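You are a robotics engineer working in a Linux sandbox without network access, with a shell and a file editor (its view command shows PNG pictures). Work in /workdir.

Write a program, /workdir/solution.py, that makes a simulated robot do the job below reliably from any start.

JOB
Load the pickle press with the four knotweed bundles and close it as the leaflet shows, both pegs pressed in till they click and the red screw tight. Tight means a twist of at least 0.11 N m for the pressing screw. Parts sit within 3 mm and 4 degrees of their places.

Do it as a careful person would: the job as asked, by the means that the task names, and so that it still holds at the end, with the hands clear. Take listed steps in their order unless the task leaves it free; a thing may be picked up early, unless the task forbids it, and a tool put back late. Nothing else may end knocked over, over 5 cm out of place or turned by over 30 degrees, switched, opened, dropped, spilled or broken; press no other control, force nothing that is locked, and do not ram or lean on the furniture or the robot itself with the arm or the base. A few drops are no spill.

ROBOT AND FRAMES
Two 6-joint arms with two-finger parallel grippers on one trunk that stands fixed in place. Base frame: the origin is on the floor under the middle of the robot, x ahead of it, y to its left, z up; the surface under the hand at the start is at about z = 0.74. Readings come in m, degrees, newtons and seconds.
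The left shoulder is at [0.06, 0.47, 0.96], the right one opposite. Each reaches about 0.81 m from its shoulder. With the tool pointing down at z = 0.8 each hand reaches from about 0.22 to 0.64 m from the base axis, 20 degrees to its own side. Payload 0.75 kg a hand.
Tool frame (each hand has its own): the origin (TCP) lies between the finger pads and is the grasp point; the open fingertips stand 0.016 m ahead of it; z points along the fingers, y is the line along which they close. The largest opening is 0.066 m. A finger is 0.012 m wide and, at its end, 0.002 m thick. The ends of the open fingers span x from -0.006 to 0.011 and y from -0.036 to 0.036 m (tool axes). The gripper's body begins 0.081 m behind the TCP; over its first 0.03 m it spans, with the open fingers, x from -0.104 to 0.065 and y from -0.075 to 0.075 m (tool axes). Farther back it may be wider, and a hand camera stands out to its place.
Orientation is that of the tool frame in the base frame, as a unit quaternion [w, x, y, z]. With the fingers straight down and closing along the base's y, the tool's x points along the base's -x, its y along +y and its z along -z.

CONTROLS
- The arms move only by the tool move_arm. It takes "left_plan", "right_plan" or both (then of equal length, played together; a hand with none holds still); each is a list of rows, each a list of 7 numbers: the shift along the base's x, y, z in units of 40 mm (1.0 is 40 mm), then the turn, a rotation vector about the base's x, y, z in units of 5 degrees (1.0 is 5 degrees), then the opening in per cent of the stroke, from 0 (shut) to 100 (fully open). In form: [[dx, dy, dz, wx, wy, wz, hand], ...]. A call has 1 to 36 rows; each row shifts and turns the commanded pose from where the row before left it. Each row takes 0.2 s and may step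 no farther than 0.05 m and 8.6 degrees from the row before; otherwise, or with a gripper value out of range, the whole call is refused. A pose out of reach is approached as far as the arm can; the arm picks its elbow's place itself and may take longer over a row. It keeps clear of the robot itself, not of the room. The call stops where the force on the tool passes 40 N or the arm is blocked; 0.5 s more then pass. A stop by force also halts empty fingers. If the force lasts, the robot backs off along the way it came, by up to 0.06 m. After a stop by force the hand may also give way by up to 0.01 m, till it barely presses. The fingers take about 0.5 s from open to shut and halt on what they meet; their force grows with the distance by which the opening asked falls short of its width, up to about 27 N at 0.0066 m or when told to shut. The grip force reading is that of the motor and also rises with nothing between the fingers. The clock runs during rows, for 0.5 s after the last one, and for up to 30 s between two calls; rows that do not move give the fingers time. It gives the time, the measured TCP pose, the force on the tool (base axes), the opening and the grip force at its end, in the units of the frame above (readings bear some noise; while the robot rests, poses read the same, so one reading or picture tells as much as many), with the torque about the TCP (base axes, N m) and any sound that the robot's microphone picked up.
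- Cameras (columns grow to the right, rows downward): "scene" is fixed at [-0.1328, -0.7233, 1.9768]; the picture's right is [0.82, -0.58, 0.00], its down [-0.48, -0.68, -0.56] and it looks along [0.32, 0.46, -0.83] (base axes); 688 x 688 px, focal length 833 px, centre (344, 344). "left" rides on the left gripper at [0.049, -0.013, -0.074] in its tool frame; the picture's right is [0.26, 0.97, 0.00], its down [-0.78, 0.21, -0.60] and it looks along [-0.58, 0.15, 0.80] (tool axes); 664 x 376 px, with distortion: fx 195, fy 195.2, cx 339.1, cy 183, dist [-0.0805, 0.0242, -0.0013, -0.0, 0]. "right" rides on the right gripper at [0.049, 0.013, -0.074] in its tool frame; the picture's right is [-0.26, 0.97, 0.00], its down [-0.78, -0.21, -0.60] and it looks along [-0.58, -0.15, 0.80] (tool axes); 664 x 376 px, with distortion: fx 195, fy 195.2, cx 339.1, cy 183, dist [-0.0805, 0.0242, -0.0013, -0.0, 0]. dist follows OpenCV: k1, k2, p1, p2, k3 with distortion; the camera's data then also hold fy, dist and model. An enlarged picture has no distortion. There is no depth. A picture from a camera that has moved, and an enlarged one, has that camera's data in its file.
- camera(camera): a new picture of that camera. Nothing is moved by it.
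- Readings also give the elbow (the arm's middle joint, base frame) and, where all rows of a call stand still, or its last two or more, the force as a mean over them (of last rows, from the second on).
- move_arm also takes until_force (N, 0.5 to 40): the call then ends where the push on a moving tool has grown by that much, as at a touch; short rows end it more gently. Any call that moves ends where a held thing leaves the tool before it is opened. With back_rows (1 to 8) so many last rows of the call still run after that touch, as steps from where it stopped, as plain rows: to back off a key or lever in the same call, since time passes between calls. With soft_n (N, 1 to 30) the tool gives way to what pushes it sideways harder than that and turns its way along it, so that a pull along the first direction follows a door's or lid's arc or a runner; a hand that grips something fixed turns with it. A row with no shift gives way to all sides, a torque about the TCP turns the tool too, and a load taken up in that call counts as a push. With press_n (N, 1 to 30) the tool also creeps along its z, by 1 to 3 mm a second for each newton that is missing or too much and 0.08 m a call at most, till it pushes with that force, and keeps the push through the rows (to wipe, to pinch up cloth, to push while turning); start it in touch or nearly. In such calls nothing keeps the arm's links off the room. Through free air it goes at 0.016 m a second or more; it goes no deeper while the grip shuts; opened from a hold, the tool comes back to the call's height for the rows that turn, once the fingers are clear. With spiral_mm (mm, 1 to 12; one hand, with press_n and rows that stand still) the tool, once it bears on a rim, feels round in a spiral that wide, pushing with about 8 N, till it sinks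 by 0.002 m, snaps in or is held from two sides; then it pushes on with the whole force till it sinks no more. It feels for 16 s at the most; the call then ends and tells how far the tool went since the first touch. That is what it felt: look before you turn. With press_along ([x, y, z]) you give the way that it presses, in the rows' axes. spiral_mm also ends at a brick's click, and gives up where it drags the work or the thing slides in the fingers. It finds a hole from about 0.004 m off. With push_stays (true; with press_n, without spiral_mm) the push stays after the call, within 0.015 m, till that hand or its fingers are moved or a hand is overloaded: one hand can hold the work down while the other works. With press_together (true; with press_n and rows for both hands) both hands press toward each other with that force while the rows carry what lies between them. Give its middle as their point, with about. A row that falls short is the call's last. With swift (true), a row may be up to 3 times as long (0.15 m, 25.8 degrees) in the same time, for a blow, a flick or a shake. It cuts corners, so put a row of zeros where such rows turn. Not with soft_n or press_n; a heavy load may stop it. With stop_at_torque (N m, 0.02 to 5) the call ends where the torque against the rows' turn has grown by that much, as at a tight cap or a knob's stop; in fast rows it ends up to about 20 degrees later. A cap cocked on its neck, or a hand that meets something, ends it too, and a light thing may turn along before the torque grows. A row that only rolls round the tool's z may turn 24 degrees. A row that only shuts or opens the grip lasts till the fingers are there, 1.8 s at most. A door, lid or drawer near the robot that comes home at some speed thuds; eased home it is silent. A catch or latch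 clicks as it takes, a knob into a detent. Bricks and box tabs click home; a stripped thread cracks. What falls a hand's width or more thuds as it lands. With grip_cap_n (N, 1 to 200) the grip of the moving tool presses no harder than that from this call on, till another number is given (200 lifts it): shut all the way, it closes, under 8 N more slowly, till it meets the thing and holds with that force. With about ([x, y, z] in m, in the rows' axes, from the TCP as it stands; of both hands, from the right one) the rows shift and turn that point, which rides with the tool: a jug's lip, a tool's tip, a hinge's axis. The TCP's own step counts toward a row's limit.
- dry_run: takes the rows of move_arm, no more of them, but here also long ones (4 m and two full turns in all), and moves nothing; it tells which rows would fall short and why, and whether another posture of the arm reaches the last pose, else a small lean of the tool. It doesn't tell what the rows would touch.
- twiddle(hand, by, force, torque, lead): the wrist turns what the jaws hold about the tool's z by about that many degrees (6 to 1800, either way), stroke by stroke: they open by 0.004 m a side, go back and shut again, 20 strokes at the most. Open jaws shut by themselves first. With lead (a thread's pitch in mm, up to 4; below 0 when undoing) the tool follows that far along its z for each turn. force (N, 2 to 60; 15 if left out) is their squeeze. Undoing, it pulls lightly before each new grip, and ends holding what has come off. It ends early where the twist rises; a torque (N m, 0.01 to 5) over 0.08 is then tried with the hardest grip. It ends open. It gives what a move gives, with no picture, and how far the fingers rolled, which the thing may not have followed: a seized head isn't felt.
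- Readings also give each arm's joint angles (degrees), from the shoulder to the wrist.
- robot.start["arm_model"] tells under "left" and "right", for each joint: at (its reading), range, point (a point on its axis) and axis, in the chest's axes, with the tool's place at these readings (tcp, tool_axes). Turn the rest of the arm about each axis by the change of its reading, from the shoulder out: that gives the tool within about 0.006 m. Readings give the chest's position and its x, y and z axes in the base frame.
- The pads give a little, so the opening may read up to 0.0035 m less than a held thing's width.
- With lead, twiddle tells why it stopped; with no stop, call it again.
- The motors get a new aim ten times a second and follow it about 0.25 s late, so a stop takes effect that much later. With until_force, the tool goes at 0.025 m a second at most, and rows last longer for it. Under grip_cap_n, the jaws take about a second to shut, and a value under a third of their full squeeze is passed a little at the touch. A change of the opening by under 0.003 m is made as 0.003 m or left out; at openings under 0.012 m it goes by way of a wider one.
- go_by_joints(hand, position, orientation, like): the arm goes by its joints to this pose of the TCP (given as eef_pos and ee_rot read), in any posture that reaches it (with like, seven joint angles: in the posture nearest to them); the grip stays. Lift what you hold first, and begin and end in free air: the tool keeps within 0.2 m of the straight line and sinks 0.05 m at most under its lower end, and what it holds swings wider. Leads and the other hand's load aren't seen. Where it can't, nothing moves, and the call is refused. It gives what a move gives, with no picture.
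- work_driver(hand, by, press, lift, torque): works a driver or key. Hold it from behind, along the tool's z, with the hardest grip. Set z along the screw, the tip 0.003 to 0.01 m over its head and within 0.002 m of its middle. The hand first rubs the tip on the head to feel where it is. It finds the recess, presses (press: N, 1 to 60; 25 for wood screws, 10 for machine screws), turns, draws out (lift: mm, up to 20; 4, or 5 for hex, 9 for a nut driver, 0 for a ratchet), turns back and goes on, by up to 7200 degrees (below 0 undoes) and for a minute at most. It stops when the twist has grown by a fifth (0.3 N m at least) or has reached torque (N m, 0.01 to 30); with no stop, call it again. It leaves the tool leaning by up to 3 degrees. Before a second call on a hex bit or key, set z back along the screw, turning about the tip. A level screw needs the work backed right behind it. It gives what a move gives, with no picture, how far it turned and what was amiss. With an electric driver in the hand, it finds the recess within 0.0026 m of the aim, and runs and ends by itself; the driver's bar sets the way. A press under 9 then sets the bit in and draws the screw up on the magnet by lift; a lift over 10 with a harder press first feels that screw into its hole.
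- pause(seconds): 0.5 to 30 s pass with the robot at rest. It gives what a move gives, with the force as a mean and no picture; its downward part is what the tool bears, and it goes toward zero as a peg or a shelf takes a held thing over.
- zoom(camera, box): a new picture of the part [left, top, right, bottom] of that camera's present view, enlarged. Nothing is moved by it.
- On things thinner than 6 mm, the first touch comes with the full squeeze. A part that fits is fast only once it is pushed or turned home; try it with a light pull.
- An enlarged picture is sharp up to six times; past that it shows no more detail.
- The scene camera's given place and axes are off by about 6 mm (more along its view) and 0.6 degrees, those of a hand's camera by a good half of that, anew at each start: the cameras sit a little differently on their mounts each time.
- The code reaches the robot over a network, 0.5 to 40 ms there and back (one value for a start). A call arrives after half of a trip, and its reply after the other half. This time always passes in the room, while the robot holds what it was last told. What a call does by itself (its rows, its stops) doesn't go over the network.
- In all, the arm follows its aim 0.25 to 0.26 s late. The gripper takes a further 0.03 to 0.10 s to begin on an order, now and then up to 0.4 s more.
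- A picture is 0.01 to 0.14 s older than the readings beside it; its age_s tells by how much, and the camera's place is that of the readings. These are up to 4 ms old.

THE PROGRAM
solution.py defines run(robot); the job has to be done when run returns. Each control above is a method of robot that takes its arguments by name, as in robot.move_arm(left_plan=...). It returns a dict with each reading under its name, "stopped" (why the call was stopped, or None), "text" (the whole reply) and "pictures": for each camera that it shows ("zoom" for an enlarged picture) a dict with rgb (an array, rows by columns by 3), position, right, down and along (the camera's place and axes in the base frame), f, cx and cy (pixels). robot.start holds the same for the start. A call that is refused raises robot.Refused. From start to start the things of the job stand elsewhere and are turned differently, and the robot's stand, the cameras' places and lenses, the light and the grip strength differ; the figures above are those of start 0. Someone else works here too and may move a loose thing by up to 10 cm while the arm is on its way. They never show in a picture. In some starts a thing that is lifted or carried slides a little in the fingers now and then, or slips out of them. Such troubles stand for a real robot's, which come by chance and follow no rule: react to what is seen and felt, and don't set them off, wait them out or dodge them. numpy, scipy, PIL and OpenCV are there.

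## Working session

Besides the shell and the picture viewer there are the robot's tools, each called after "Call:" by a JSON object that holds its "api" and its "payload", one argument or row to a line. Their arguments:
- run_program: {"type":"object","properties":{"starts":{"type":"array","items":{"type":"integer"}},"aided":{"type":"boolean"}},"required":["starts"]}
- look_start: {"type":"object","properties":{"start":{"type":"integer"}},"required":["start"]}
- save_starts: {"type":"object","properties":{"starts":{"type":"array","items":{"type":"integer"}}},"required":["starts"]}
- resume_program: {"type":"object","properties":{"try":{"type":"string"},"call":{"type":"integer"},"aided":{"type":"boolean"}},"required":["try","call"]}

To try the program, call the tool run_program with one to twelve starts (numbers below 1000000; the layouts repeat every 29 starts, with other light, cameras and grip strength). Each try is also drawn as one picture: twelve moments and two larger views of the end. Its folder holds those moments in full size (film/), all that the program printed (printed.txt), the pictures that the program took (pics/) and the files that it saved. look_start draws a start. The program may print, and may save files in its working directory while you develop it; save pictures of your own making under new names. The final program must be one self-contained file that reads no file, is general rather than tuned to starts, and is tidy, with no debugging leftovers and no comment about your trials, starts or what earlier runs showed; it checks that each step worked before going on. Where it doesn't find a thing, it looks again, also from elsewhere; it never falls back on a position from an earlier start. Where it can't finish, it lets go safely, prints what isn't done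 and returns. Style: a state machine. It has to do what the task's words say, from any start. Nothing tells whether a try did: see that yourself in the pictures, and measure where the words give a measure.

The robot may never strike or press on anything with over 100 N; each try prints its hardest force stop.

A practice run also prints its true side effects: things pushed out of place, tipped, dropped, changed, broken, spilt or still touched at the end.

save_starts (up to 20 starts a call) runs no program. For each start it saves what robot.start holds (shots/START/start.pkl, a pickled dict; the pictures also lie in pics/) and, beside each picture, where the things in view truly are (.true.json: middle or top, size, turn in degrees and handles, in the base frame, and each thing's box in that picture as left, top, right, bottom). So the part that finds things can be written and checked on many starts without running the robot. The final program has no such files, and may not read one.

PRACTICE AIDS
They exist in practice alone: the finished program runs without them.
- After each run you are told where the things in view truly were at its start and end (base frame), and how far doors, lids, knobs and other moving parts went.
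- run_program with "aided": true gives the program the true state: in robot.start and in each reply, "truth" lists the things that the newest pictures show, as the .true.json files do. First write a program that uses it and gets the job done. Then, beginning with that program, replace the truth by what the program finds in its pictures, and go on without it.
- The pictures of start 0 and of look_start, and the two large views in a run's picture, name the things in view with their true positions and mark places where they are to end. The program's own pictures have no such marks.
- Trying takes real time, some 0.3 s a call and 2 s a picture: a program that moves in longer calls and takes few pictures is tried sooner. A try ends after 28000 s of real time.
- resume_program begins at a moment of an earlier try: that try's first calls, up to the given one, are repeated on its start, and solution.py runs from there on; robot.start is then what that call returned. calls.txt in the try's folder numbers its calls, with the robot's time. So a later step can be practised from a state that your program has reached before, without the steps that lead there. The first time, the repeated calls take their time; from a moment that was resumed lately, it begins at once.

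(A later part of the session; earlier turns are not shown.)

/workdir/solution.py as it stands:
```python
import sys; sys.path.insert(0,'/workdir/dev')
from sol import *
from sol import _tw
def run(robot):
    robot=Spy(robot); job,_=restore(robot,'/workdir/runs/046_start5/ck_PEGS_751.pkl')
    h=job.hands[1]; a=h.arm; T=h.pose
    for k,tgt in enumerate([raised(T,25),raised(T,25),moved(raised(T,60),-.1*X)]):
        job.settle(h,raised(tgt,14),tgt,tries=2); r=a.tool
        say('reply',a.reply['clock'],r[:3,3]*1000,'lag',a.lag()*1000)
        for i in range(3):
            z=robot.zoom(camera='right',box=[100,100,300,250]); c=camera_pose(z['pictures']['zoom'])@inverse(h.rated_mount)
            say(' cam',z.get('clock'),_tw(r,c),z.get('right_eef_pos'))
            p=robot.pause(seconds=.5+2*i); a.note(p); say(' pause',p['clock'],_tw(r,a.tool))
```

```bash
cd /workdir; cat src/b_shapes.py
```

```text
# ---------------------------------------------------------------- shapes (sizes in mm)

TABLE = 0.74
BOARD_TOP = TABLE + 8 * MM
WHITE, GREEN, RED, STALK, WOOD = np.array(
    [(1 / 3, 1 / 3, 1 / 3), (-1, 1, 0), (0.5, -0.5, 0), (0.1, 0.7, -0.8), (0.7, -0.5, -0.7)])


def block(x, y, z):
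    """Corners of a box. A single number stands for the range from minus to plus that."""
    x, y, z = [(-side, side) if np.isscalar(side) else side for side in (x, y, z)]
    return np.array([[a, b, c] for a in x for b in y for c in z]) * MM


def ring(radius, z, x=0.0, y=0.0, corners=36):
    angle = np.arange(corners) * 2 * np.pi / corners
    return np.column_stack([x + radius * np.cos(angle), y + radius * np.sin(angle),
                            np.full(corners, z)]) * MM


def rod(radius, z, x=0.0, y=0.0, corners=36):
    return np.vstack([ring(radius, end, x, y, corners) for end in z])


def bevelled_rod(radius, z, bevel):
    return np.vstack([rod(radius - bevel, z), rod(radius, (z[0] + bevel, z[1] - bevel))])


def rounded(halves, radius):
    """A box with rounded edges."""
    ways = unit([way for way in np.ndindex(3, 3, 3) if any(way)])
    octant = np.subtract(halves, radius) + radius * ways
    return np.vstack([octant * signs for signs in block(1, 1, 1)])


def lattice(piece, spacing):
    """Points on the surface of a piece with eight corners in the order that block gives them."""
    corners = piece.reshape(2, 2, 2, 3)
    counts = [int(norm(np.diff(corners, axis=axis)).max() / spacing) + 2 for axis in range(3)]
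    shares = np.stack(np.meshgrid(*[np.linspace(0, 1, count) for count in counts]), -1).reshape(-1, 3)
    shares = shares[((shares == 0) | (shares == 1)).any(1)]
    weights = np.stack([1 - shares, shares], 1)
    return np.einsum("ni,nj,nk,ijkd->nd", weights[..., 0], weights[..., 1], weights[..., 2], corners)


class Shape:
    """What a kind of thing looks like and what room it takes.

    tones: weights of the log colours in which it stands out from its surroundings
    glance: the tones by which it is first sought, if not just the first of these
    solids: convex pieces whose union gives its outline; holes: dark rings on its upper faces
    marks: further edges on it, each as a point, a way along it and the way it faces; ink: the tone that falls there
    rest: its pose when it lies on a surface at height 0; period: yaw after which it looks the same
    unseen: pieces that take room but show no outline; grain: the finest detail worth a pixel
    lit: the pieces that show instead where only the upper faces catch the light
    fair: the share of its outline that lies on edges in a fair picture
    """

    def __init__(self, tones, solids, holes=(), marks=np.zeros((0, 3, 3)), ink=WHITE, rest=np.eye(4), period=180,
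                 unseen=(), grain=0.2, lit=None, fair=0.88, glance=None):
        self.tones, self.solids, self.holes, self.marks, self.ink = np.atleast_2d(tones), solids, holes, marks, ink
        self.glance = self.tones[:1] if glance is None else glance
        self.guises = [self] if lit is None else [Shape(tones, lit, holes, marks), self]
        self.rest, self.period, self.grain, self.fair = rest, period, grain * MM, fair
        self.boxes = np.array([[piece.min(0), piece.max(0)] for piece in [*solids, *unseen]])
        self.opaque = self.boxes[:len(solids)]
        self.points = np.vstack(solids)
        self.radius = norm(self.points).max()
        self.bounds = block(*np.array([self.points.min(0), self.points.max(0)]).T / MM)

    @cached_property
    def blocks(self):
        return [block(*box.T / MM) for box in self.boxes]

    @cached_property
    def skin(self):
        """Points all over the room that it takes."""
        return np.vstack([lattice(piece, 15 * MM) for piece in self.blocks])


LUG = 96


def tub_walls(z):
    return [block(84, (50, 54), z), block(84, (-54, -50), z),
            block((80, 84), 54, z), block((-84, -80), 54, z)]


def lugs(z):
    return [block((84, 108), 16, z), block((-108, -84), 16, z)]


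def stalks():
    """Six stalks in a hexagon round a core, lying along y."""
    outer = [rod(4.93, (-43, 43), 10 * np.cos(a), 10 * np.sin(a), 12) for a in np.radians(range(0, 360, 60))]
    return [apply(spin(X, 90), piece) for piece in outer + [rod(9, (-41, 41), corners=6)]]


def ties():
    """Both edges of the two strings round a bundle."""
    faces = [turn(np.radians(degrees) * Y) for degrees in range(0, 360, 60)]
    return np.array([np.array([np.array([x, y + 1.5 * side, 14.2]) * MM, side * X, UP]) @ face
                     for face in faces for y in (-24, 24) for side in (-1, 1) for x in (-5.4, -1.8, 1.8, 5.4)])


def slots():
    """The edges of the grid's slots. Each counts only from the side from which it hides the wall under it."""
    marks = []
    for x in (np.arange(-9, 9) + 0.5) * 8.39:
        for y, half in [(-30.5, 11.5), (30.5, 11.5)] + [(0, 13)] * int(abs(x) > 15):
            spots = [(side * X, (1.7 * side, along)) for side in (-1, 1) for along in (-5, 5)]
            spots += [(side * Y, (0, half * side)) for side in (-1, 1)]
            marks += [(np.r_[x + dx, y + dy, 4] * MM, np.cross(out, UP), unit(out + 0.45 * UP))
                      for out, (dx, dy) in spots if abs(abs(x) - 41.5) > 6]
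    return np.array(marks)


def knob_top():
    return np.array([(point, unit(np.cross(UP, point)), UP) for point in ring(14, 21, corners=20)])


TUB = Shape(WHITE, tub_walls((61, 66)) + lugs((52.5, 66)), [ring(4.75, 66, x) for x in (-LUG, LUG)],
            unseen=tub_walls((0, 61)) + [block(84, 54, (0, 4))], lit=tub_walls((65.9, 66)) + lugs((65.9, 66)))
GRID = Shape(WHITE, [block(78, 48, (0, 4)), block(6, 20, (4, 26))], marks=slots(),
             unseen=[block((40, 43), 45, (4, 12)), block((-43, -40), 45, (4, 12))],
             lit=[block(78, 48, (3.9, 4)), block(6, 20, (4, 26))])
PLATE = Shape(WHITE, [block(78, 48, (0, 4.5)), rod(14, (4.5, 21))], marks=knob_top(),
              lit=[block(78, 48, (4.4, 4.5)), rod(14, (4.5, 21))])
LID = Shape(GREEN, [block(84, 54, (5.5, 10)), block(108, 16, (5.5, 10)), rod(19, (10, 26))],
            [ring(5.1, 10, x) for x in (-LUG, LUG)] + [ring(8.2, 26)])
LID_SEAT = shift(z=60.5)
LIDDED_TUB = Shape(GREEN, [apply(LID_SEAT, piece) for piece in LID.solids],
                   [apply(LID_SEAT, hole) for hole in LID.holes], unseen=[block(84, 54, (0, 66))] + lugs((52.5, 66)))
BUNDLE = Shape([STALK, GREEN, 0.4 * WHITE], stalks(), marks=ties(), ink=GREEN, rest=shift(z=13.66),
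               grain=0.55, fair=0.75)
PEG = Shape([WHITE, GREEN, -0.4 * WHITE],
            [bevelled_rod(10.05, (-7.5, 7.5), 0.6), bevelled_rod(4.45, (-23.3, -6), 1.1)],
            rest=shift(z=10) @ spin(X, 90), period=360, grain=0.25, fair=0.75, glance=[3 * WHITE, -1.5 * WHITE])
SCREW = Shape(RED, [bevelled_rod(12.8, (-9, 9), 0.6), rounded((28, 7, 7.9), 3.8) + 0.6 * MM * UP,
                    bevelled_rod(7.2, (-39.6, -7), 1.3)],
              rest=shift(z=13) @ spin(X, 90), period=360, grain=0.4, fair=0.8)
BUNDLE_BOARD = Shape(WOOD, [block(125, 110, (0, 8))], grain=0.8, fair=0.8)
SOCKETS = ((-82, 9.5, 4.8, 23), (-26, 9.5, 4.8, 23), (57, 14, 8.3, 28))
PRESS_BOARD = Shape(WOOD, [block(160, 115, (0, 8))], [ring(bore, top, 123, y) for y, _, bore, top in SOCKETS],
                    period=360, unseen=[rod(radius, (8, top), 123, y) for y, radius, _, top in SOCKETS],
                    grain=0.8, fair=0.8)
BOARDS = (BUNDLE_BOARD, PRESS_BOARD)
LEAFLET = Shape(WHITE, [block(210, (0, 303), (-2, 0))], rest=spin(X, 61), period=360,
                unseen=[block(200, (0, 290), (-170, 0))], grain=1.5, fair=0.8)
ROBOT_BODY = Shape(WHITE, [block((-400, 178), 650, (700, 820))]
                   + [block((-40, 160), (y - 100, y + 100), (820, 1030)) for y in (-470, 470)])
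LIMB = Shape(-WHITE, [block((-40, 340), 42, 42)])
NEXT_TABLE = Shape(WHITE, [block((-200, 500), (-1200, -645), (0, 280))])


def fingers(width, backs=(0, 64), margin=0.0):
    """The two fingers in the tool frame at an opening (m), between two distances from their tips."""
    pieces = []
    for side in (1, -1):
        corners = []
        for back in (backs[0] - margin, backs[1]):
            inner = width / 2 / MM
            for x in (-2.1 - 0.32 * back - margin, 7.7 + 0.218 * back + margin):
                for y in (inner + 0.083 * back - margin, inner + 1.64 + 0.4 * back + margin):
                    corners.append([x, side * y, 16 - back])
        pieces.append(np.array(corners) * MM)
    return pieces


def finger_roots(width):
    inner = width / 2 / MM
    return [block(27, (side * (inner + 1), side * (inner + 25)), (-85, -47)) for side in (1, -1)]


HAND_BODY = [block(24, 75, (-125, -81)), block((-104, 65), 30, (-111, -81)),
             block((-135, 65), 36, (-160, -111)), block(45, 45, (-230, -160))]


@lru_cache(maxsize=64)
def hand_shape(width):
    stretches = [fingers(width, backs) for backs in ((0, 12), (12, 28), (28, 46), (46, 64))]
    return Shape(-WHITE, HAND_BODY + finger_roots(width) + sum(stretches, []))


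def grown(piece, margin):
    return piece + margin * np.sign(np.round(piece - piece.mean(0), 6))
```

```bash
cd /workdir; cat src/c_vision.py; cat dev/x10.py; cat dev/fn.sh dev/brief.sh; ls dev
```

```text
# ---------------------------------------------------------------- pictures

def camera_pose(picture):
    axes = np.column_stack([picture["right"], picture["down"], picture["along"]])
    left, _, right = np.linalg.svd(axes)
    return pose(left @ right, picture["position"])


def cross2(a, b):
    return a[..., 0] * b[..., 1] - a[..., 1] * b[..., 0]


class View:
    """A picture without distortion, and the pose of its camera."""

    NEAR = 0.008

    def __init__(self, rgb, focal, centre, camera):
        self.rgb, self.focal, self.centre, self.camera = rgb, focal, np.asarray(centre, float), camera
        self.size = np.array(rgb.shape[1::-1])
        self.log = np.log(cv2.GaussianBlur(rgb.astype(np.float32), (0, 0), 0.8) + 12)
        self.hidden = np.zeros(rgb.shape[:2], np.uint8)
        self.blockers = []

    @classmethod
    def of(cls, picture, camera):
        return cls(picture["rgb"], picture["f"], (picture["cx"] - 0.5, picture["cy"] - 0.5), camera)

    def coarser(self, focal):
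        """This view scaled down so that its focal length is at most the given one."""
        if focal >= self.focal:
            return self
        scale = focal / self.focal
        rgb = cv2.resize(self.rgb, None, fx=scale, fy=scale, interpolation=cv2.INTER_AREA)
        return View(rgb, focal, (self.centre + 0.5) * scale - 0.5, self.camera)

    def pixels(self, seen):
        """Pixels of points given in the camera's frame."""
        return seen[..., :2] / np.maximum(seen[..., 2:], 1e-4) * self.focal + self.centre

    def project(self, points):
        return self.pixels(apply(inverse(self.camera), points))

    def inside(self, pixels, border=0):
        return ((pixels >= border) & (pixels <= self.size - 1 - border)).all(-1)

    def hull(self, seen):
        """Corners of the outline of a convex piece, in the camera's frame."""
        front, behind = seen[seen[:, 2] >= self.NEAR], seen[seen[:, 2] < self.NEAR]
        if len(front) == 0:
            return None
        if len(behind):
            share = (front[:, None, 2:] - self.NEAR) / (front[:, None, 2:] - behind[None, :, 2:])
            seen = np.vstack([front, (front[:, None] + share * (behind[None] - front[:, None])).reshape(-1, 3)])
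        return seen[cv2.convexHull(self.pixels(seen).astype(np.float32), returnPoints=False)[:, 0]]

    def cover(self, solids, at):
        """The mask of what these pieces cover."""
        mask = np.zeros_like(self.hidden)
        for piece in solids:
            corners = self.hull(apply(inverse(self.camera) @ at, piece))
            if corners is not None:
                fixed = np.round(np.clip(self.pixels(corners), -1e5, 1e5) * 8).astype(np.int32)
                cv2.fillConvexPoly(mask, fixed, 1, shift=3)
        return mask

    def hide(self, solids, at):
        self.hidden |= cv2.dilate(self.cover(solids, at), np.ones((5, 5), np.uint8))

    def blocked(self, points):
        """Which points lie behind one of the blockers, given as (pose, boxes)."""
        hit = np.zeros(len(points), bool)
        for at, boxes in self.blockers:
            eye = apply(inverse(at), self.camera[:3, 3])
            rays = (apply(inverse(at), points) - eye)[:, None, None] + 1e-9
            shares = (boxes - eye) / rays
            enter, leave = shares.min(2).max(2), shares.max(2).min(2)
            hit |= ((enter < leave) & (leave > 0) & (enter < 1 - 2 * MM / norm(rays[:, 0]))).any(1)
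        return hit

    def _walk(self, corners, spacing, stride):
        """Points along a hull, no closer than spacing (pixels) and stride (m), with their outward normals."""
        ends = np.roll(corners, -1, 0)
        steps = self.pixels(ends) - self.pixels(corners)
        counts = np.minimum(norm(steps) / spacing, norm(ends - corners) / stride) + 1e-9
        starts = np.r_[0, np.cumsum(counts)]
        at = np.arange(0.5, starts[-1])
        i = np.searchsorted(starts, at, "right") - 1
        share = (at - starts[i]) / counts[i]
        return corners[i] + share[:, None] * (ends[i] - corners[i]), unit(steps[i, ::-1] * [1, -1])

    def outline(self, shape, at, spacing=4.0, whole=False):
        """Visible points of a thing's outline (camera frame), their normals, and which are on holes or marks."""
        relative = inverse(self.camera) @ at
        hulls = [h for h in (self.hull(apply(relative, piece)) for piece in shape.solids) if h is not None]
        stride = 0.7 * spacing * norm(relative[:3, 3]) / self.focal
        parts = [np.zeros((0, 6))]
        for corners in hulls:
            seen, normals = self._walk(corners, spacing, stride)
            outside = self.pixels(seen) + 1.5 * normals
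            keep = np.ones(len(seen), bool)
            for other in hulls:
                if other is not corners:
                    polygon = self.pixels(other)
                    keep &= (cross2(np.roll(polygon, -1, 0) - polygon, outside[:, None] - polygon) < 0).any(1)
            parts.append(np.column_stack([seen, normals, np.zeros(len(seen))])[keep])
        for hole in shape.holes:
            seen = apply(relative, hole)
            if relative[:3, 2] @ unit(seen.mean(0)) < -0.3 and seen[:, 2].min() > self.NEAR:
                seen, normals = self._walk(self.hull(seen), spacing / 2, stride / 2)
                parts.append(np.column_stack([seen, -normals, np.ones(len(seen))]))
        seen, ways, facing = np.moveaxis(shape.marks @ relative[:3, :3].T, 1, 0)
        seen = seen + relative[:3, 3]
        normals = unit(self.pixels(seen + MM * ways) - self.pixels(seen))[:, ::-1] * [-1, 1]
        turned_to = ((facing * unit(seen)).sum(1) < -0.3) & (seen[:, 2] > self.NEAR)
        rows = np.vstack(parts + [np.column_stack([seen, normals, np.ones(len(seen))])[turned_to]])
        if not whole and len(rows):
            rows = rows[self.inside(self.pixels(rows[:, :3]), 4)]
            x, y = np.round(self.pixels(rows[:, :3])).astype(int).T
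            rows = rows[self.hidden[y, x] == 0]
            rows = rows[~self.blocked(apply(self.camera, rows[:, :3]))]
        return rows[:, :3], rows[:, 3:5], rows[:, 5] > 0

    def edges(self, shape, seen, normals, inner, reach):
        """Offset along each normal of the likeliest step down in a shape's tones, and that step's strength."""
        steps = np.arange(-int(reach) - 3, int(reach) + 4, dtype=np.float32)
        line = self.pixels(seen)[:, None] + steps[None, :, None] * normals[:, None]
        sideways = np.column_stack([-normals[:, 1], normals[:, 0]])[:, None]
        profile = 0
        for side in (-1, 1, 0):
            grid = (line + side * sideways).astype(np.float32)
            profile = profile + cv2.remap(self.log, grid, None, cv2.INTER_LINEAR, borderMode=cv2.BORDER_REPLICATE) / 3
        change = profile[:, :-2] - profile[:, 2:]
        fall = np.where(inner[:, None], change @ shape.ink, (change @ shape.tones.T).max(-1))
        before, here, after, steps = fall[:, :-2], fall[:, 1:-1], fall[:, 2:], steps[2:-2]
        peak = (here >= before) & (here > after)
        peak &= cv2.remap(self.hidden, grid, None, cv2.INTER_NEAREST)[:, 2:-2] == 0
        merit = peak * np.sqrt(np.clip(here, 0, 0.3)) * np.exp(-0.5 * (steps / (0.8 * reach + 1)) ** 2)
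        best = (np.arange(len(seen)), merit.argmax(1))
        bend = np.minimum(before - 2 * here + after, -1e-9)[best]
        offsets = steps[best[1]] + np.clip(0.5 * (before - after)[best] / bend, -0.5, 0.5)
        return offsets, np.where(merit[best] > 0, here[best], 0)

    def gradients(self, seen, normals, pivot):
        """How far each outline point moves along its normal for a twist of the thing about pivot."""
        depth = seen[:, 2:]
        push = self.focal / depth * np.column_stack([normals, -(normals * seen[:, :2]).sum(1) / depth[:, 0]])
        push = push @ self.camera[:3, :3].T
        return np.column_stack([push, np.cross(apply(self.camera, seen) - pivot, push)])


class Fit:
    """A thing's outline laid on the edges in a view, starting from a guess near its expected pose.

    twist: from the expected pose to the one found; covariance: of that twist
    match: share of the visible outline that lies on edges; shown: share of the outline that is visible
    marked: the match of its holes and marks alone
    """

    REACHES = (12, 8, 5, 3, 2, 2)
    FAINT = 0.03
    INDEPENDENT_POINTS = 40

    def __init__(self, view, shape, expected, prior, guess=None):
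        self.view, self.twist = view, np.zeros(6) if guess is None else twist_to(expected, guess)
        self.covariance, self.surprise = prior, 0.0
        self.match = self.marked = self.shown = 0.0
        self.pose = nudged(expected, self.twist)
        stiffness = np.linalg.inv(prior)
        for reach in self.REACHES:
            seen, normals, inner = view.outline(shape, self.pose)
            if len(seen) < 8:
                return
            slopes = view.gradients(seen, normals, self.pose[:3, 3])
            offsets, strengths = view.edges(shape, seen, normals, inner, reach)
            trust = np.clip(strengths / 0.12, 0, 1) * (strengths > self.FAINT)
            trust *= min(0.5, self.INDEPENDENT_POINTS / len(offsets))
            step = np.zeros(6)
            for scale in reach / np.array([1, 2, 3, 4, 4]):
                weights = trust / (1 + ((offsets - slopes @ step) / max(scale, 1.0)) ** 2) ** 2
                information = slopes.T @ (slopes * weights[:, None]) + stiffness
                step = np.linalg.solve(information, slopes.T @ (weights * offsets) - stiffness @ self.twist)
            self.pose = nudged(self.pose, step)
            self.twist = twist_to(expected, self.pose)
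        self.covariance = np.linalg.inv(information)
        hits = (strengths > self.FAINT) & (abs(offsets - slopes @ step) < 1.5)
        self.match, self.marked = hits.mean(), hits[inner].sum() / max(inner.sum(), 8)
        self.shown = len(offsets) / max(len(view.outline(shape, self.pose, whole=True)[0]), 1)
        self.surprise = np.sqrt(self.twist @ stiffness @ self.twist)

    def merit(self):
        return self.match - 0.01 * self.surprise - 0.8 * max(0.25 - self.shown, 0)

    @classmethod
    def best(cls, view, shape, expected, prior, guesses=(None,)):
        return max((cls(view, guise, expected, prior, guess) for guise in shape.guises for guess in guesses),
                   key=cls.merit)


class Sweep:
    """Scores a shape's outline against a view's edges at every place of a lattice on a plane."""

    DIRECTIONS = 24
    UNSEEN = 0.2

    def __init__(self, view, shape, step, distance):
        self.view, self.shape, self.step = view, shape, step
        self.scale = min(1.0, 1.5 * distance / (step * view.focal))
        size = np.maximum(np.round(view.size * self.scale).astype(int), 8)
        self.scale = size / view.size
        colours = cv2.GaussianBlur(cv2.resize(view.log, size, interpolation=cv2.INTER_AREA), (0, 0), 0.8)
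        slopes = []
        for tone in np.float32(shape.glance):
            dx, dy = cv2.Sobel(colours @ tone, -1, 1, 0) / 4, cv2.Sobel(colours @ tone, -1, 0, 1) / 4
            slopes.append((dx, dy) / (np.hypot(dx, dy) + 0.04))
        hidden = cv2.resize(view.hidden * 255, size, interpolation=cv2.INTER_AREA) > 0
        self.answers = []
        for angle in np.arange(self.DIRECTIONS) * 2 * np.pi / self.DIRECTIONS:
            cos, sin = np.float32([np.cos(angle), np.sin(angle)])
            answer = np.max([np.maximum(-cos * dx - sin * dy, 0) for dx, dy in slopes], axis=0) ** 3
            answer[hidden] = self.UNSEEN
            self.answers.append(answer)

    def scores(self, at, axes, cells, points):
        """Mean answer for the pose shifted by -cells..cells steps along each of two axes."""
        view, size = self.view, 2 * cells + 1
        extent = np.ptp(view.project(apply(at, self.shape.points)), axis=0).sum()
        seen, normals, inner = view.outline(self.shape, at, np.clip(extent / points, 1, 50), whole=True)
        seen, normals = seen[~inner], normals[~inner]
        total = np.zeros((size, size), np.float32)
        if len(seen) == 0:
            return total
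        pick = np.linspace(0, len(seen) - 1, min(points, len(seen))).astype(int)
        centre = (view.centre + 0.5) * self.scale - 0.5
        lens = np.array([[view.focal * self.scale[0], 0, centre[0]],
                         [0, view.focal * self.scale[1], centre[1]], [0, 0, 1]])
        strides = lens @ view.camera[:3, :3].T @ np.transpose(axes) * self.step
        corners = seen[pick] @ lens.T - cells * strides.sum(1)
        kinds = np.round(np.arctan2(normals[pick, 1], normals[pick, 0]) / (2 * np.pi) * self.DIRECTIONS).astype(int)
        for corner, kind in zip(corners, kinds % self.DIRECTIONS):
            total += cv2.warpPerspective(self.answers[kind], np.column_stack([strides, corner]), (size, size),
                                         flags=cv2.INTER_LINEAR | cv2.WARP_INVERSE_MAP, borderValue=self.UNSEEN)
        return total / len(pick)

    def peaks(self, poses, axes, span, count=1, points=48, clutter=0.0):
        """The best (score, pose) at separate places within span of any of the poses.

        So much of the mean score round about as clutter tells is taken off.
        """
        cells = int(np.ceil(span / self.step))
        scores = np.array([self.scores(at, axes, cells, points) for at in poses])
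        best, found = scores.max(0), []
        if clutter:
            best -= clutter * cv2.GaussianBlur(best, (0, 0), 0.7 * self.shape.radius / self.step)
        for _ in range(count):
            row, column = np.unravel_index(best.argmax(), best.shape)
            offset = (np.array([column, row]) - cells) * self.step @ np.array(axes)
            found.append((best[row, column], moved(poses[scores[:, row, column].argmax()], offset)))
            cv2.circle(best, (int(column), int(row)), int(np.ceil(0.015 / self.step)), 0, -1)
        return found
from sol import _tw
def run(robot):
    robot=Spy(robot); job,_=restore(robot,'/workdir/runs/046_start5/ck_PEGS_751.pkl')
    h=job.hands[1]; a=h.arm; T=h.pose
    for k,tgt in enumerate([raised(T,25),raised(T,25),moved(raised(T,60),-.1*X)]):
        job.settle(h,raised(tgt,14),tgt,tries=2); r=a.tool
        say('reply',a.reply['clock'],r[:3,3]*1000,'lag',a.lag()*1000)
        for i in range(3):
            z=robot.zoom(camera='right',box=[100,100,300,250]); c=camera_pose(z['pictures']['zoom'])@inverse(h.rated_mount)
            say(' cam',z.get('clock'),_tw(r,c),z.get('right_eef_pos'))
            p=robot.pause(seconds=.5+2*i); a.note(p); say(' pause',p['clock'],_tw(r,a.tool))
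rng () 
{ 
    awk -F'[][ ]' -v a=$2 -v b=$3 '$2>=a && $2<=b' runs/$1/dev.txt | grep -E "${4:-.}" | cut -c1-${5:-150}
}
#!/bin/bash
# brief.sh RUN [pattern]
grep -E "${2:-STATE|PRINT|STOP|REACH|CRASH|REVIEW|STANDS|CLICK|EFFORTS|TOOK|END}" /workdir/runs/$1/dev.txt | sed 's/Trying to [^:]*: //' | cut -c1-${3:-150}
__pycache__
base.py
brief.sh
build.py
dev.txt
e_009_start15.pkl
e_009_start18.pkl
e_009_start4.pkl
edata.py
emodel.py
eng0.py
fingerfit.py
fn.sh
hook.py
lag.py
lib0.py
m.png
m1.png
mont.py
od.py
off.py
plot.py
rect.py
shapefit.py
shapefit2.py
sol.py
src_v1
src_v2
src_v3
t1.py
t10.py
t11.py
t12.py
t13.py
t14.py
t15.py
t16.py
t17.py
t2.py
t3.py
t4.py
t5.py
t6.py
t7.py
t8.py
t9.py
truths.py
u1.py
u2.py
u3.py
u4.py
u5.py
u6.py
u7.py
u8.py
u9.py
x1.py
x10.py
x2.py
x3.py
x4.py
x5.py
x6.py
x7.py
x8.py
x9.py
```

```bash
cd /workdir; cp -r src dev/src_v4; cat dev/x9.py; echo ------; cat dev/x8.py; ls runs | tail -20
```

```text
def run(robot):
    robot=Spy(robot); job=PressJob(robot)
    for h in job.hands: h.calibrate()
    for h in job.hands: job.park(h)
    job.eyes.search(job.scene,job.things)
    say('MISSING',[t.name for t in job.things if not t.known])
    for spot in np.array([(0.55,-0.3),(0.36,-0.4),(0.42,0.05),(0.5,0.4)]):
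        try:
            h=job.overlook(spot)
            if not h: continue
            parts=[t for t in job.things[3:] if not t.known or norm(t.pose[:2,3]-spot)<.3]
            for t in parts:
                if t.known: job.map.forget(t)
            parts=[t for t in job.things if not t.known]
            job.eyes.search(h,parts,np.clip([spot-.22,spot+.22],*WORK_AREA))
        except Setback as e: say('PRINT',e)
    say('END t %.0f cpu %.0f'%(time.time()-Dev.t0,time.process_time()))
------
def true(*shapes): say('TRUE',[(x['centre'],x['yaw'],x['tilt']) for s in shapes for x in Dev.truth[s]])
def run(robot):
    robot=Spy(robot); w=restore(robot,'/workdir/runs/040_start4/ck_screwin_465.pkl'); N=w.N
    lid=N['lid']; tub=N['tub']; h=w.hands[0]; a=h.arm; t=N['screw']; t.local[:2,3]=0
    w.use(h); a.grip(.066)
    tools=[t.pose@shift(z=.6)@spin(UP,y)@DOWN@shift(-2.6,0,-9) for y in (90,-90)]
    say([a.postures(h.as_read(T)) for T in tools])
    G=inverse(t.pose)@min(tools,key=lambda T:abs(a.postures(h.as_read(T))[5]+90))
    w.travel(h,w.outlook(h,lid,raised(t.pose@G,50))); w.look(h,lid)
    w.travel(h,raised(t.pose@G,40)); w.settle(h,raised(t.pose@G,40),raised(t.pose@G,22)); w.look(h,lid)
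    w.eyes.inspect(h,t,((.5,.5,1),(1,1,3)),((2,2,3),(3,3,6)),); say(rel(tub,t))
    w.settle(h,raised(t.pose@G,36),raised(t.pose@G,20)); w.line(h,t.pose@G)
    checkpoint((w,G),'onscrew')
    for k in range(9):
        a.grip(0); say('M0',a.moment,a.force,a.posture)
        base=a.poses(a.goal); axis=base@shift(x=2.6)
        for i in range(1,5):
            T=axis@spin(UP,45*i)@shift(-2.6,0,i*.5)
            ok=a.follow(a.straight(a.poses(a.goal),T)[:-3],stop_at_torque=.2); say(k,i,ok,'M',a.moment,'F',a.force,'lag',(a.lag()*1000).round(1),(a.goal-a.posture).round(1))
            if not ok: break
        photo(w,'scene',t.pose[:3,3],.12); true(SCREW,TUB,PLATE)
        a.grip(.066)
        if not ok: break
        checkpoint((w,G),'turned')
        a.follow([a.goal-[0,0,0,0,0,184]]); w.line(h,h.true(base@shift(z=2)))
    w.line(h,raised(h.pose,50))
044_start12
044_start2
044_start4
045_start10
045_start12
045_start13
045_start3
045_start5
045_start6
045_start7
045_start9
046_start1
046_start12
046_start2
046_start4
046_start5
046_start7
047_start5
048_start5
049_start5
```

```bash
cd /workdir; ls -t dev/*.py | head -5; ls runs/048_start5 runs/047_start5; cat runs/048_start5/solution.py 2>/dev/null | head -70; cut -c1-170 runs/048_start5/dev.txt | tail -40
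```

```text
dev/u9.py
dev/sol.py
dev/x10.py
dev/u8.py
dev/u7.py
runs/047_start5:
calls.txt
ck_PEGS_751.pkl
dev.txt
film
film.png
k.npy
pics
printed.txt
solution.py
v

runs/048_start5:
calls.txt
dev.txt
film
film.png
pics
printed.txt
solution.py
import sys; sys.path.insert(0,'/workdir/dev')
from sol import *
def run(robot):
    robot=Spy(robot); job,_=restore(robot,'/workdir/runs/046_start5/ck_PEGS_751.pkl')
    h=job.hands[1]; a=h.arm; T=h.pose
    for k,tgt in enumerate([raised(T,25),raised(T,25),moved(raised(T,60),-.1*X)]):
        job.settle(h,raised(tgt,14),tgt,tries=2); r=a.tool
        say('reply',a.reply['clock'],r[:3,3]*1000,'lag',a.lag()*1000)
        for i in range(3):
            z=robot.zoom(camera='right',box=[100,100,300,250]); c=camera_pose(z['pictures']['zoom'])@inverse(h.rated_mount)
            say(' cam',z.get('clock'),_tw(r,c),z.get('right_eef_pos'))
            p=robot.pause(seconds=.5+2*i); a.note(p); say(' pause',p['clock'],_tw(r,a.tool))
[752 1061] settle right lag [-0.1 -0.6 -0.6] trim [ 0.1  1.  -0.6 -0.2  0.3 -0. ]
[752 1061] reply 1060.8 [489.2  17.6 884.2] lag [-0.1  -0.61 -0.61]
```

```bash
cd /workdir; cat runs/047_start5/solution.py | head -70; cut -c1-170 runs/047_start5/dev.txt | tail -45
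```

```text
import sys; sys.path.insert(0,'/workdir/dev')
from sol import *
import sol
LOG=[]
def rec(a):
    q=a.posture; J=np.array([twist_to(a.poses(q),a.poses(q+0.1*e)) for e in np.eye(6)]).T/np.radians(.1)
    LOG.append(np.r_[a.postures(a.commanded)-q,-J.T@np.r_[a.force,a.moment],q,a.force,a.moment]); np.save('k.npy',LOG)
def push(self,hand,target,start):
    a=hand.arm; rng=np.random.default_rng(0)
    for h in (0,-3,-6,-9):
        self.line(hand,raised(target,h)); rec(a)
    q0=a.goal.copy()
    for i in range(30):
        a.follow([q0+rng.uniform(-1,1,6)*[.4,.4,.5,2,1.5,3]]*2); rec(a)
    raise SystemExit
PressJob.push_till_click=push
def run(robot): dev_run(robot,ck='/workdir/runs/046_start5/ck_PEGS_751.pkl')
[751 1058] STATE PEGS t 423 cpu 1
[752 1064] travel right [ 0.09 -0.25  1.  ] q [ 83. 103. 113.  -0.  79.   3.] bias [ 1.6 -5.9  0.1 -2.9 -1.2  0.7]
[753 1069] travel left [0.43 0.03 0.9 ] q [-53.  44.  63.  16.  49. -31.] bias [-6.3 -1.3  0.3  0.3  1.  -1.7]
[754 1069]  measure left tub span 22/4 match 0.94 mk 0.84 shown 0.58 surp 2.6 [ -6.7 -11.8   3.9  -2.2   0.4  -2. ] err [-13.3 -15.1   5.3] yaw -1.8
[755 1070] grip left 2.0 -> 1.7 0.1
[756 1072] travel left [0.53 0.03 0.87] q [-45.  30.  41.   8.  54. -17.] bias [-0.7  5.  -3.4  2.4  0.7  0.1]
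[757 1072]  measure left tub span 8/2 match 0.94 mk 0.00 shown 0.26 surp 0.9 [ 1.8  0.4  0.5 -0.2 -0.3 -0. ] err [-4.9 -3.1  1.9] yaw 0.0
[759 1076] settle left lag [-0.3  0.2 -0.9] trim [-0.2  0.1 -1.2  0.8  0.7 -0.8]
[760 1078] line left [525.8  30.2 849.4] lag [-0.5  0.5 -3.1] F [-2.5  3.5  6.5] w 1.7
[761 1080] line left [526.   29.9 849.4] lag [-0.7  0.8 -6.1] F [-3.1  2.5  8.6] w 1.7
[762 1081] line left [526.8  28.9 849.5] lag [-1.5  1.8 -9.2] F [-2.   1.7  9.4] w 1.7
[763 1083] line left [527.7  28.2 849.6] lag [ -2.4   2.5 -12.3] F [-0.4  1.2 12. ] w 1.7
[766 1086] KEY heard snap
[766 1086] SOUND heard: snap
[793 1112] END t 456 cpu 2
```

```bash
cd /workdir; grep -l "left the tool" runs/*/dev.txt runs/*/calls.txt runs/*/printed.txt 2>/dev/null; for f in $(grep -l "left the tool" runs/*/dev.txt); do echo == $f; grep -B4 -A3 "left the tool" $f | cut -c1-130; done | head -90
```

```text
runs/023_start4/dev.txt
runs/044_start2/dev.txt
runs/046_start1/dev.txt
== runs/023_start4/dev.txt
[284 412] settle right lag [-0.2 -0.6  0.3] trim [ 0.5  0.1  0.4 -1.6 -1.3  1.6]
[285 414] line right [ 386.4 -243.   776.9] lag [ 1.1 -0.3 -0.5] F [0.9 1.  1.8] w 55.8
[286 414]  measure right lid span 3/1 match 1.00 shown 0.80 surp 1.4 [-0.1  0.5 -0.2 -0.   0.3  0.3] err [ 0.6 -0.2  0.4] yaw 0.3
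[287 415] grip right 0.0 -> 37.4 34.1
[288 417] STOP stopped in row 5 (right hand): the held thing left the tool; the commanded pose is now the measured one
[288 417] KEY stopped in row 5 (right hand) the held thing left the tool; the commanded pose is now the measured one
== runs/044_start2/dev.txt
[667 973] TOOK plate left yaw lean roll 90 0 0 cost 1.5
[668 977] travel right [ 0.33 -0.01  0.99] q [61. 64. 80.  1. 40.  3.] bias [ 8.5 -7.  -1.2 -2.5 -0.5  2. ]
[669 977]  measure right tub span 50/10 match 0.94 shown 0.82 surp 0.8 [10.2 -7.3 -0.3 -0.7 -1.  -1.5] err [ 9.8 -6.7 -0.3] yaw -0
[669 977] WATCHER right
[670 980] STOP stopped in row 5 (left hand): the held thing left the tool; the commanded pose is now the measured one
[671 980] PRINT Trying to put the plate on the bundles: the plate slipped out of the fingers
[673 989] travel left [0.09 0.24 1.  ] q [-83. 102. 114.  -1.  77.  -1.] bias [ 3.3  3.6 -1.5 -2.1  1.8  3.7]
[674 993] travel right [ 0.1  -0.24  1.  ] q [ 82. 102. 112.   1.  81.   2.] bias [ 6.2 -5.2 -1.1 -1.7  0.5  2.9]
== runs/046_start1/dev.txt
[283 510]  measure left bundle span 3/6 match 0.27 mk 0.37 shown 0.73 surp 0.7 [-0.1  0.3  0.5  0.3 -0.2  0.4] err [-2.3  1.   2.5
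[283 510]   UNSEEN left bundle
[283 510] inhand left False [-16.8   0.   -0.9  -0.   -0.1   0. ]
[283 510] TOOK bundle left yaw lean roll 90 24 -23 cost 10.4
[284 513] STOP stopped in row 5 (left hand): the held thing left the tool; the commanded pose is now the measured one
[285 514] PRINT Trying to lay the four bundles on the grid: the bundle slipped out of the fingers
[286 521] travel left [0.09 0.24 1.01] q [-83. 103. 113.   1.  79.  -3.] bias [-2.6  3.9  7.6  0.5  2.7 -0.2]
[286 521] PRINT Not done: lay the four bundles on the grid; put the plate on the bundles; put the lid on; press both pegs in till 
```

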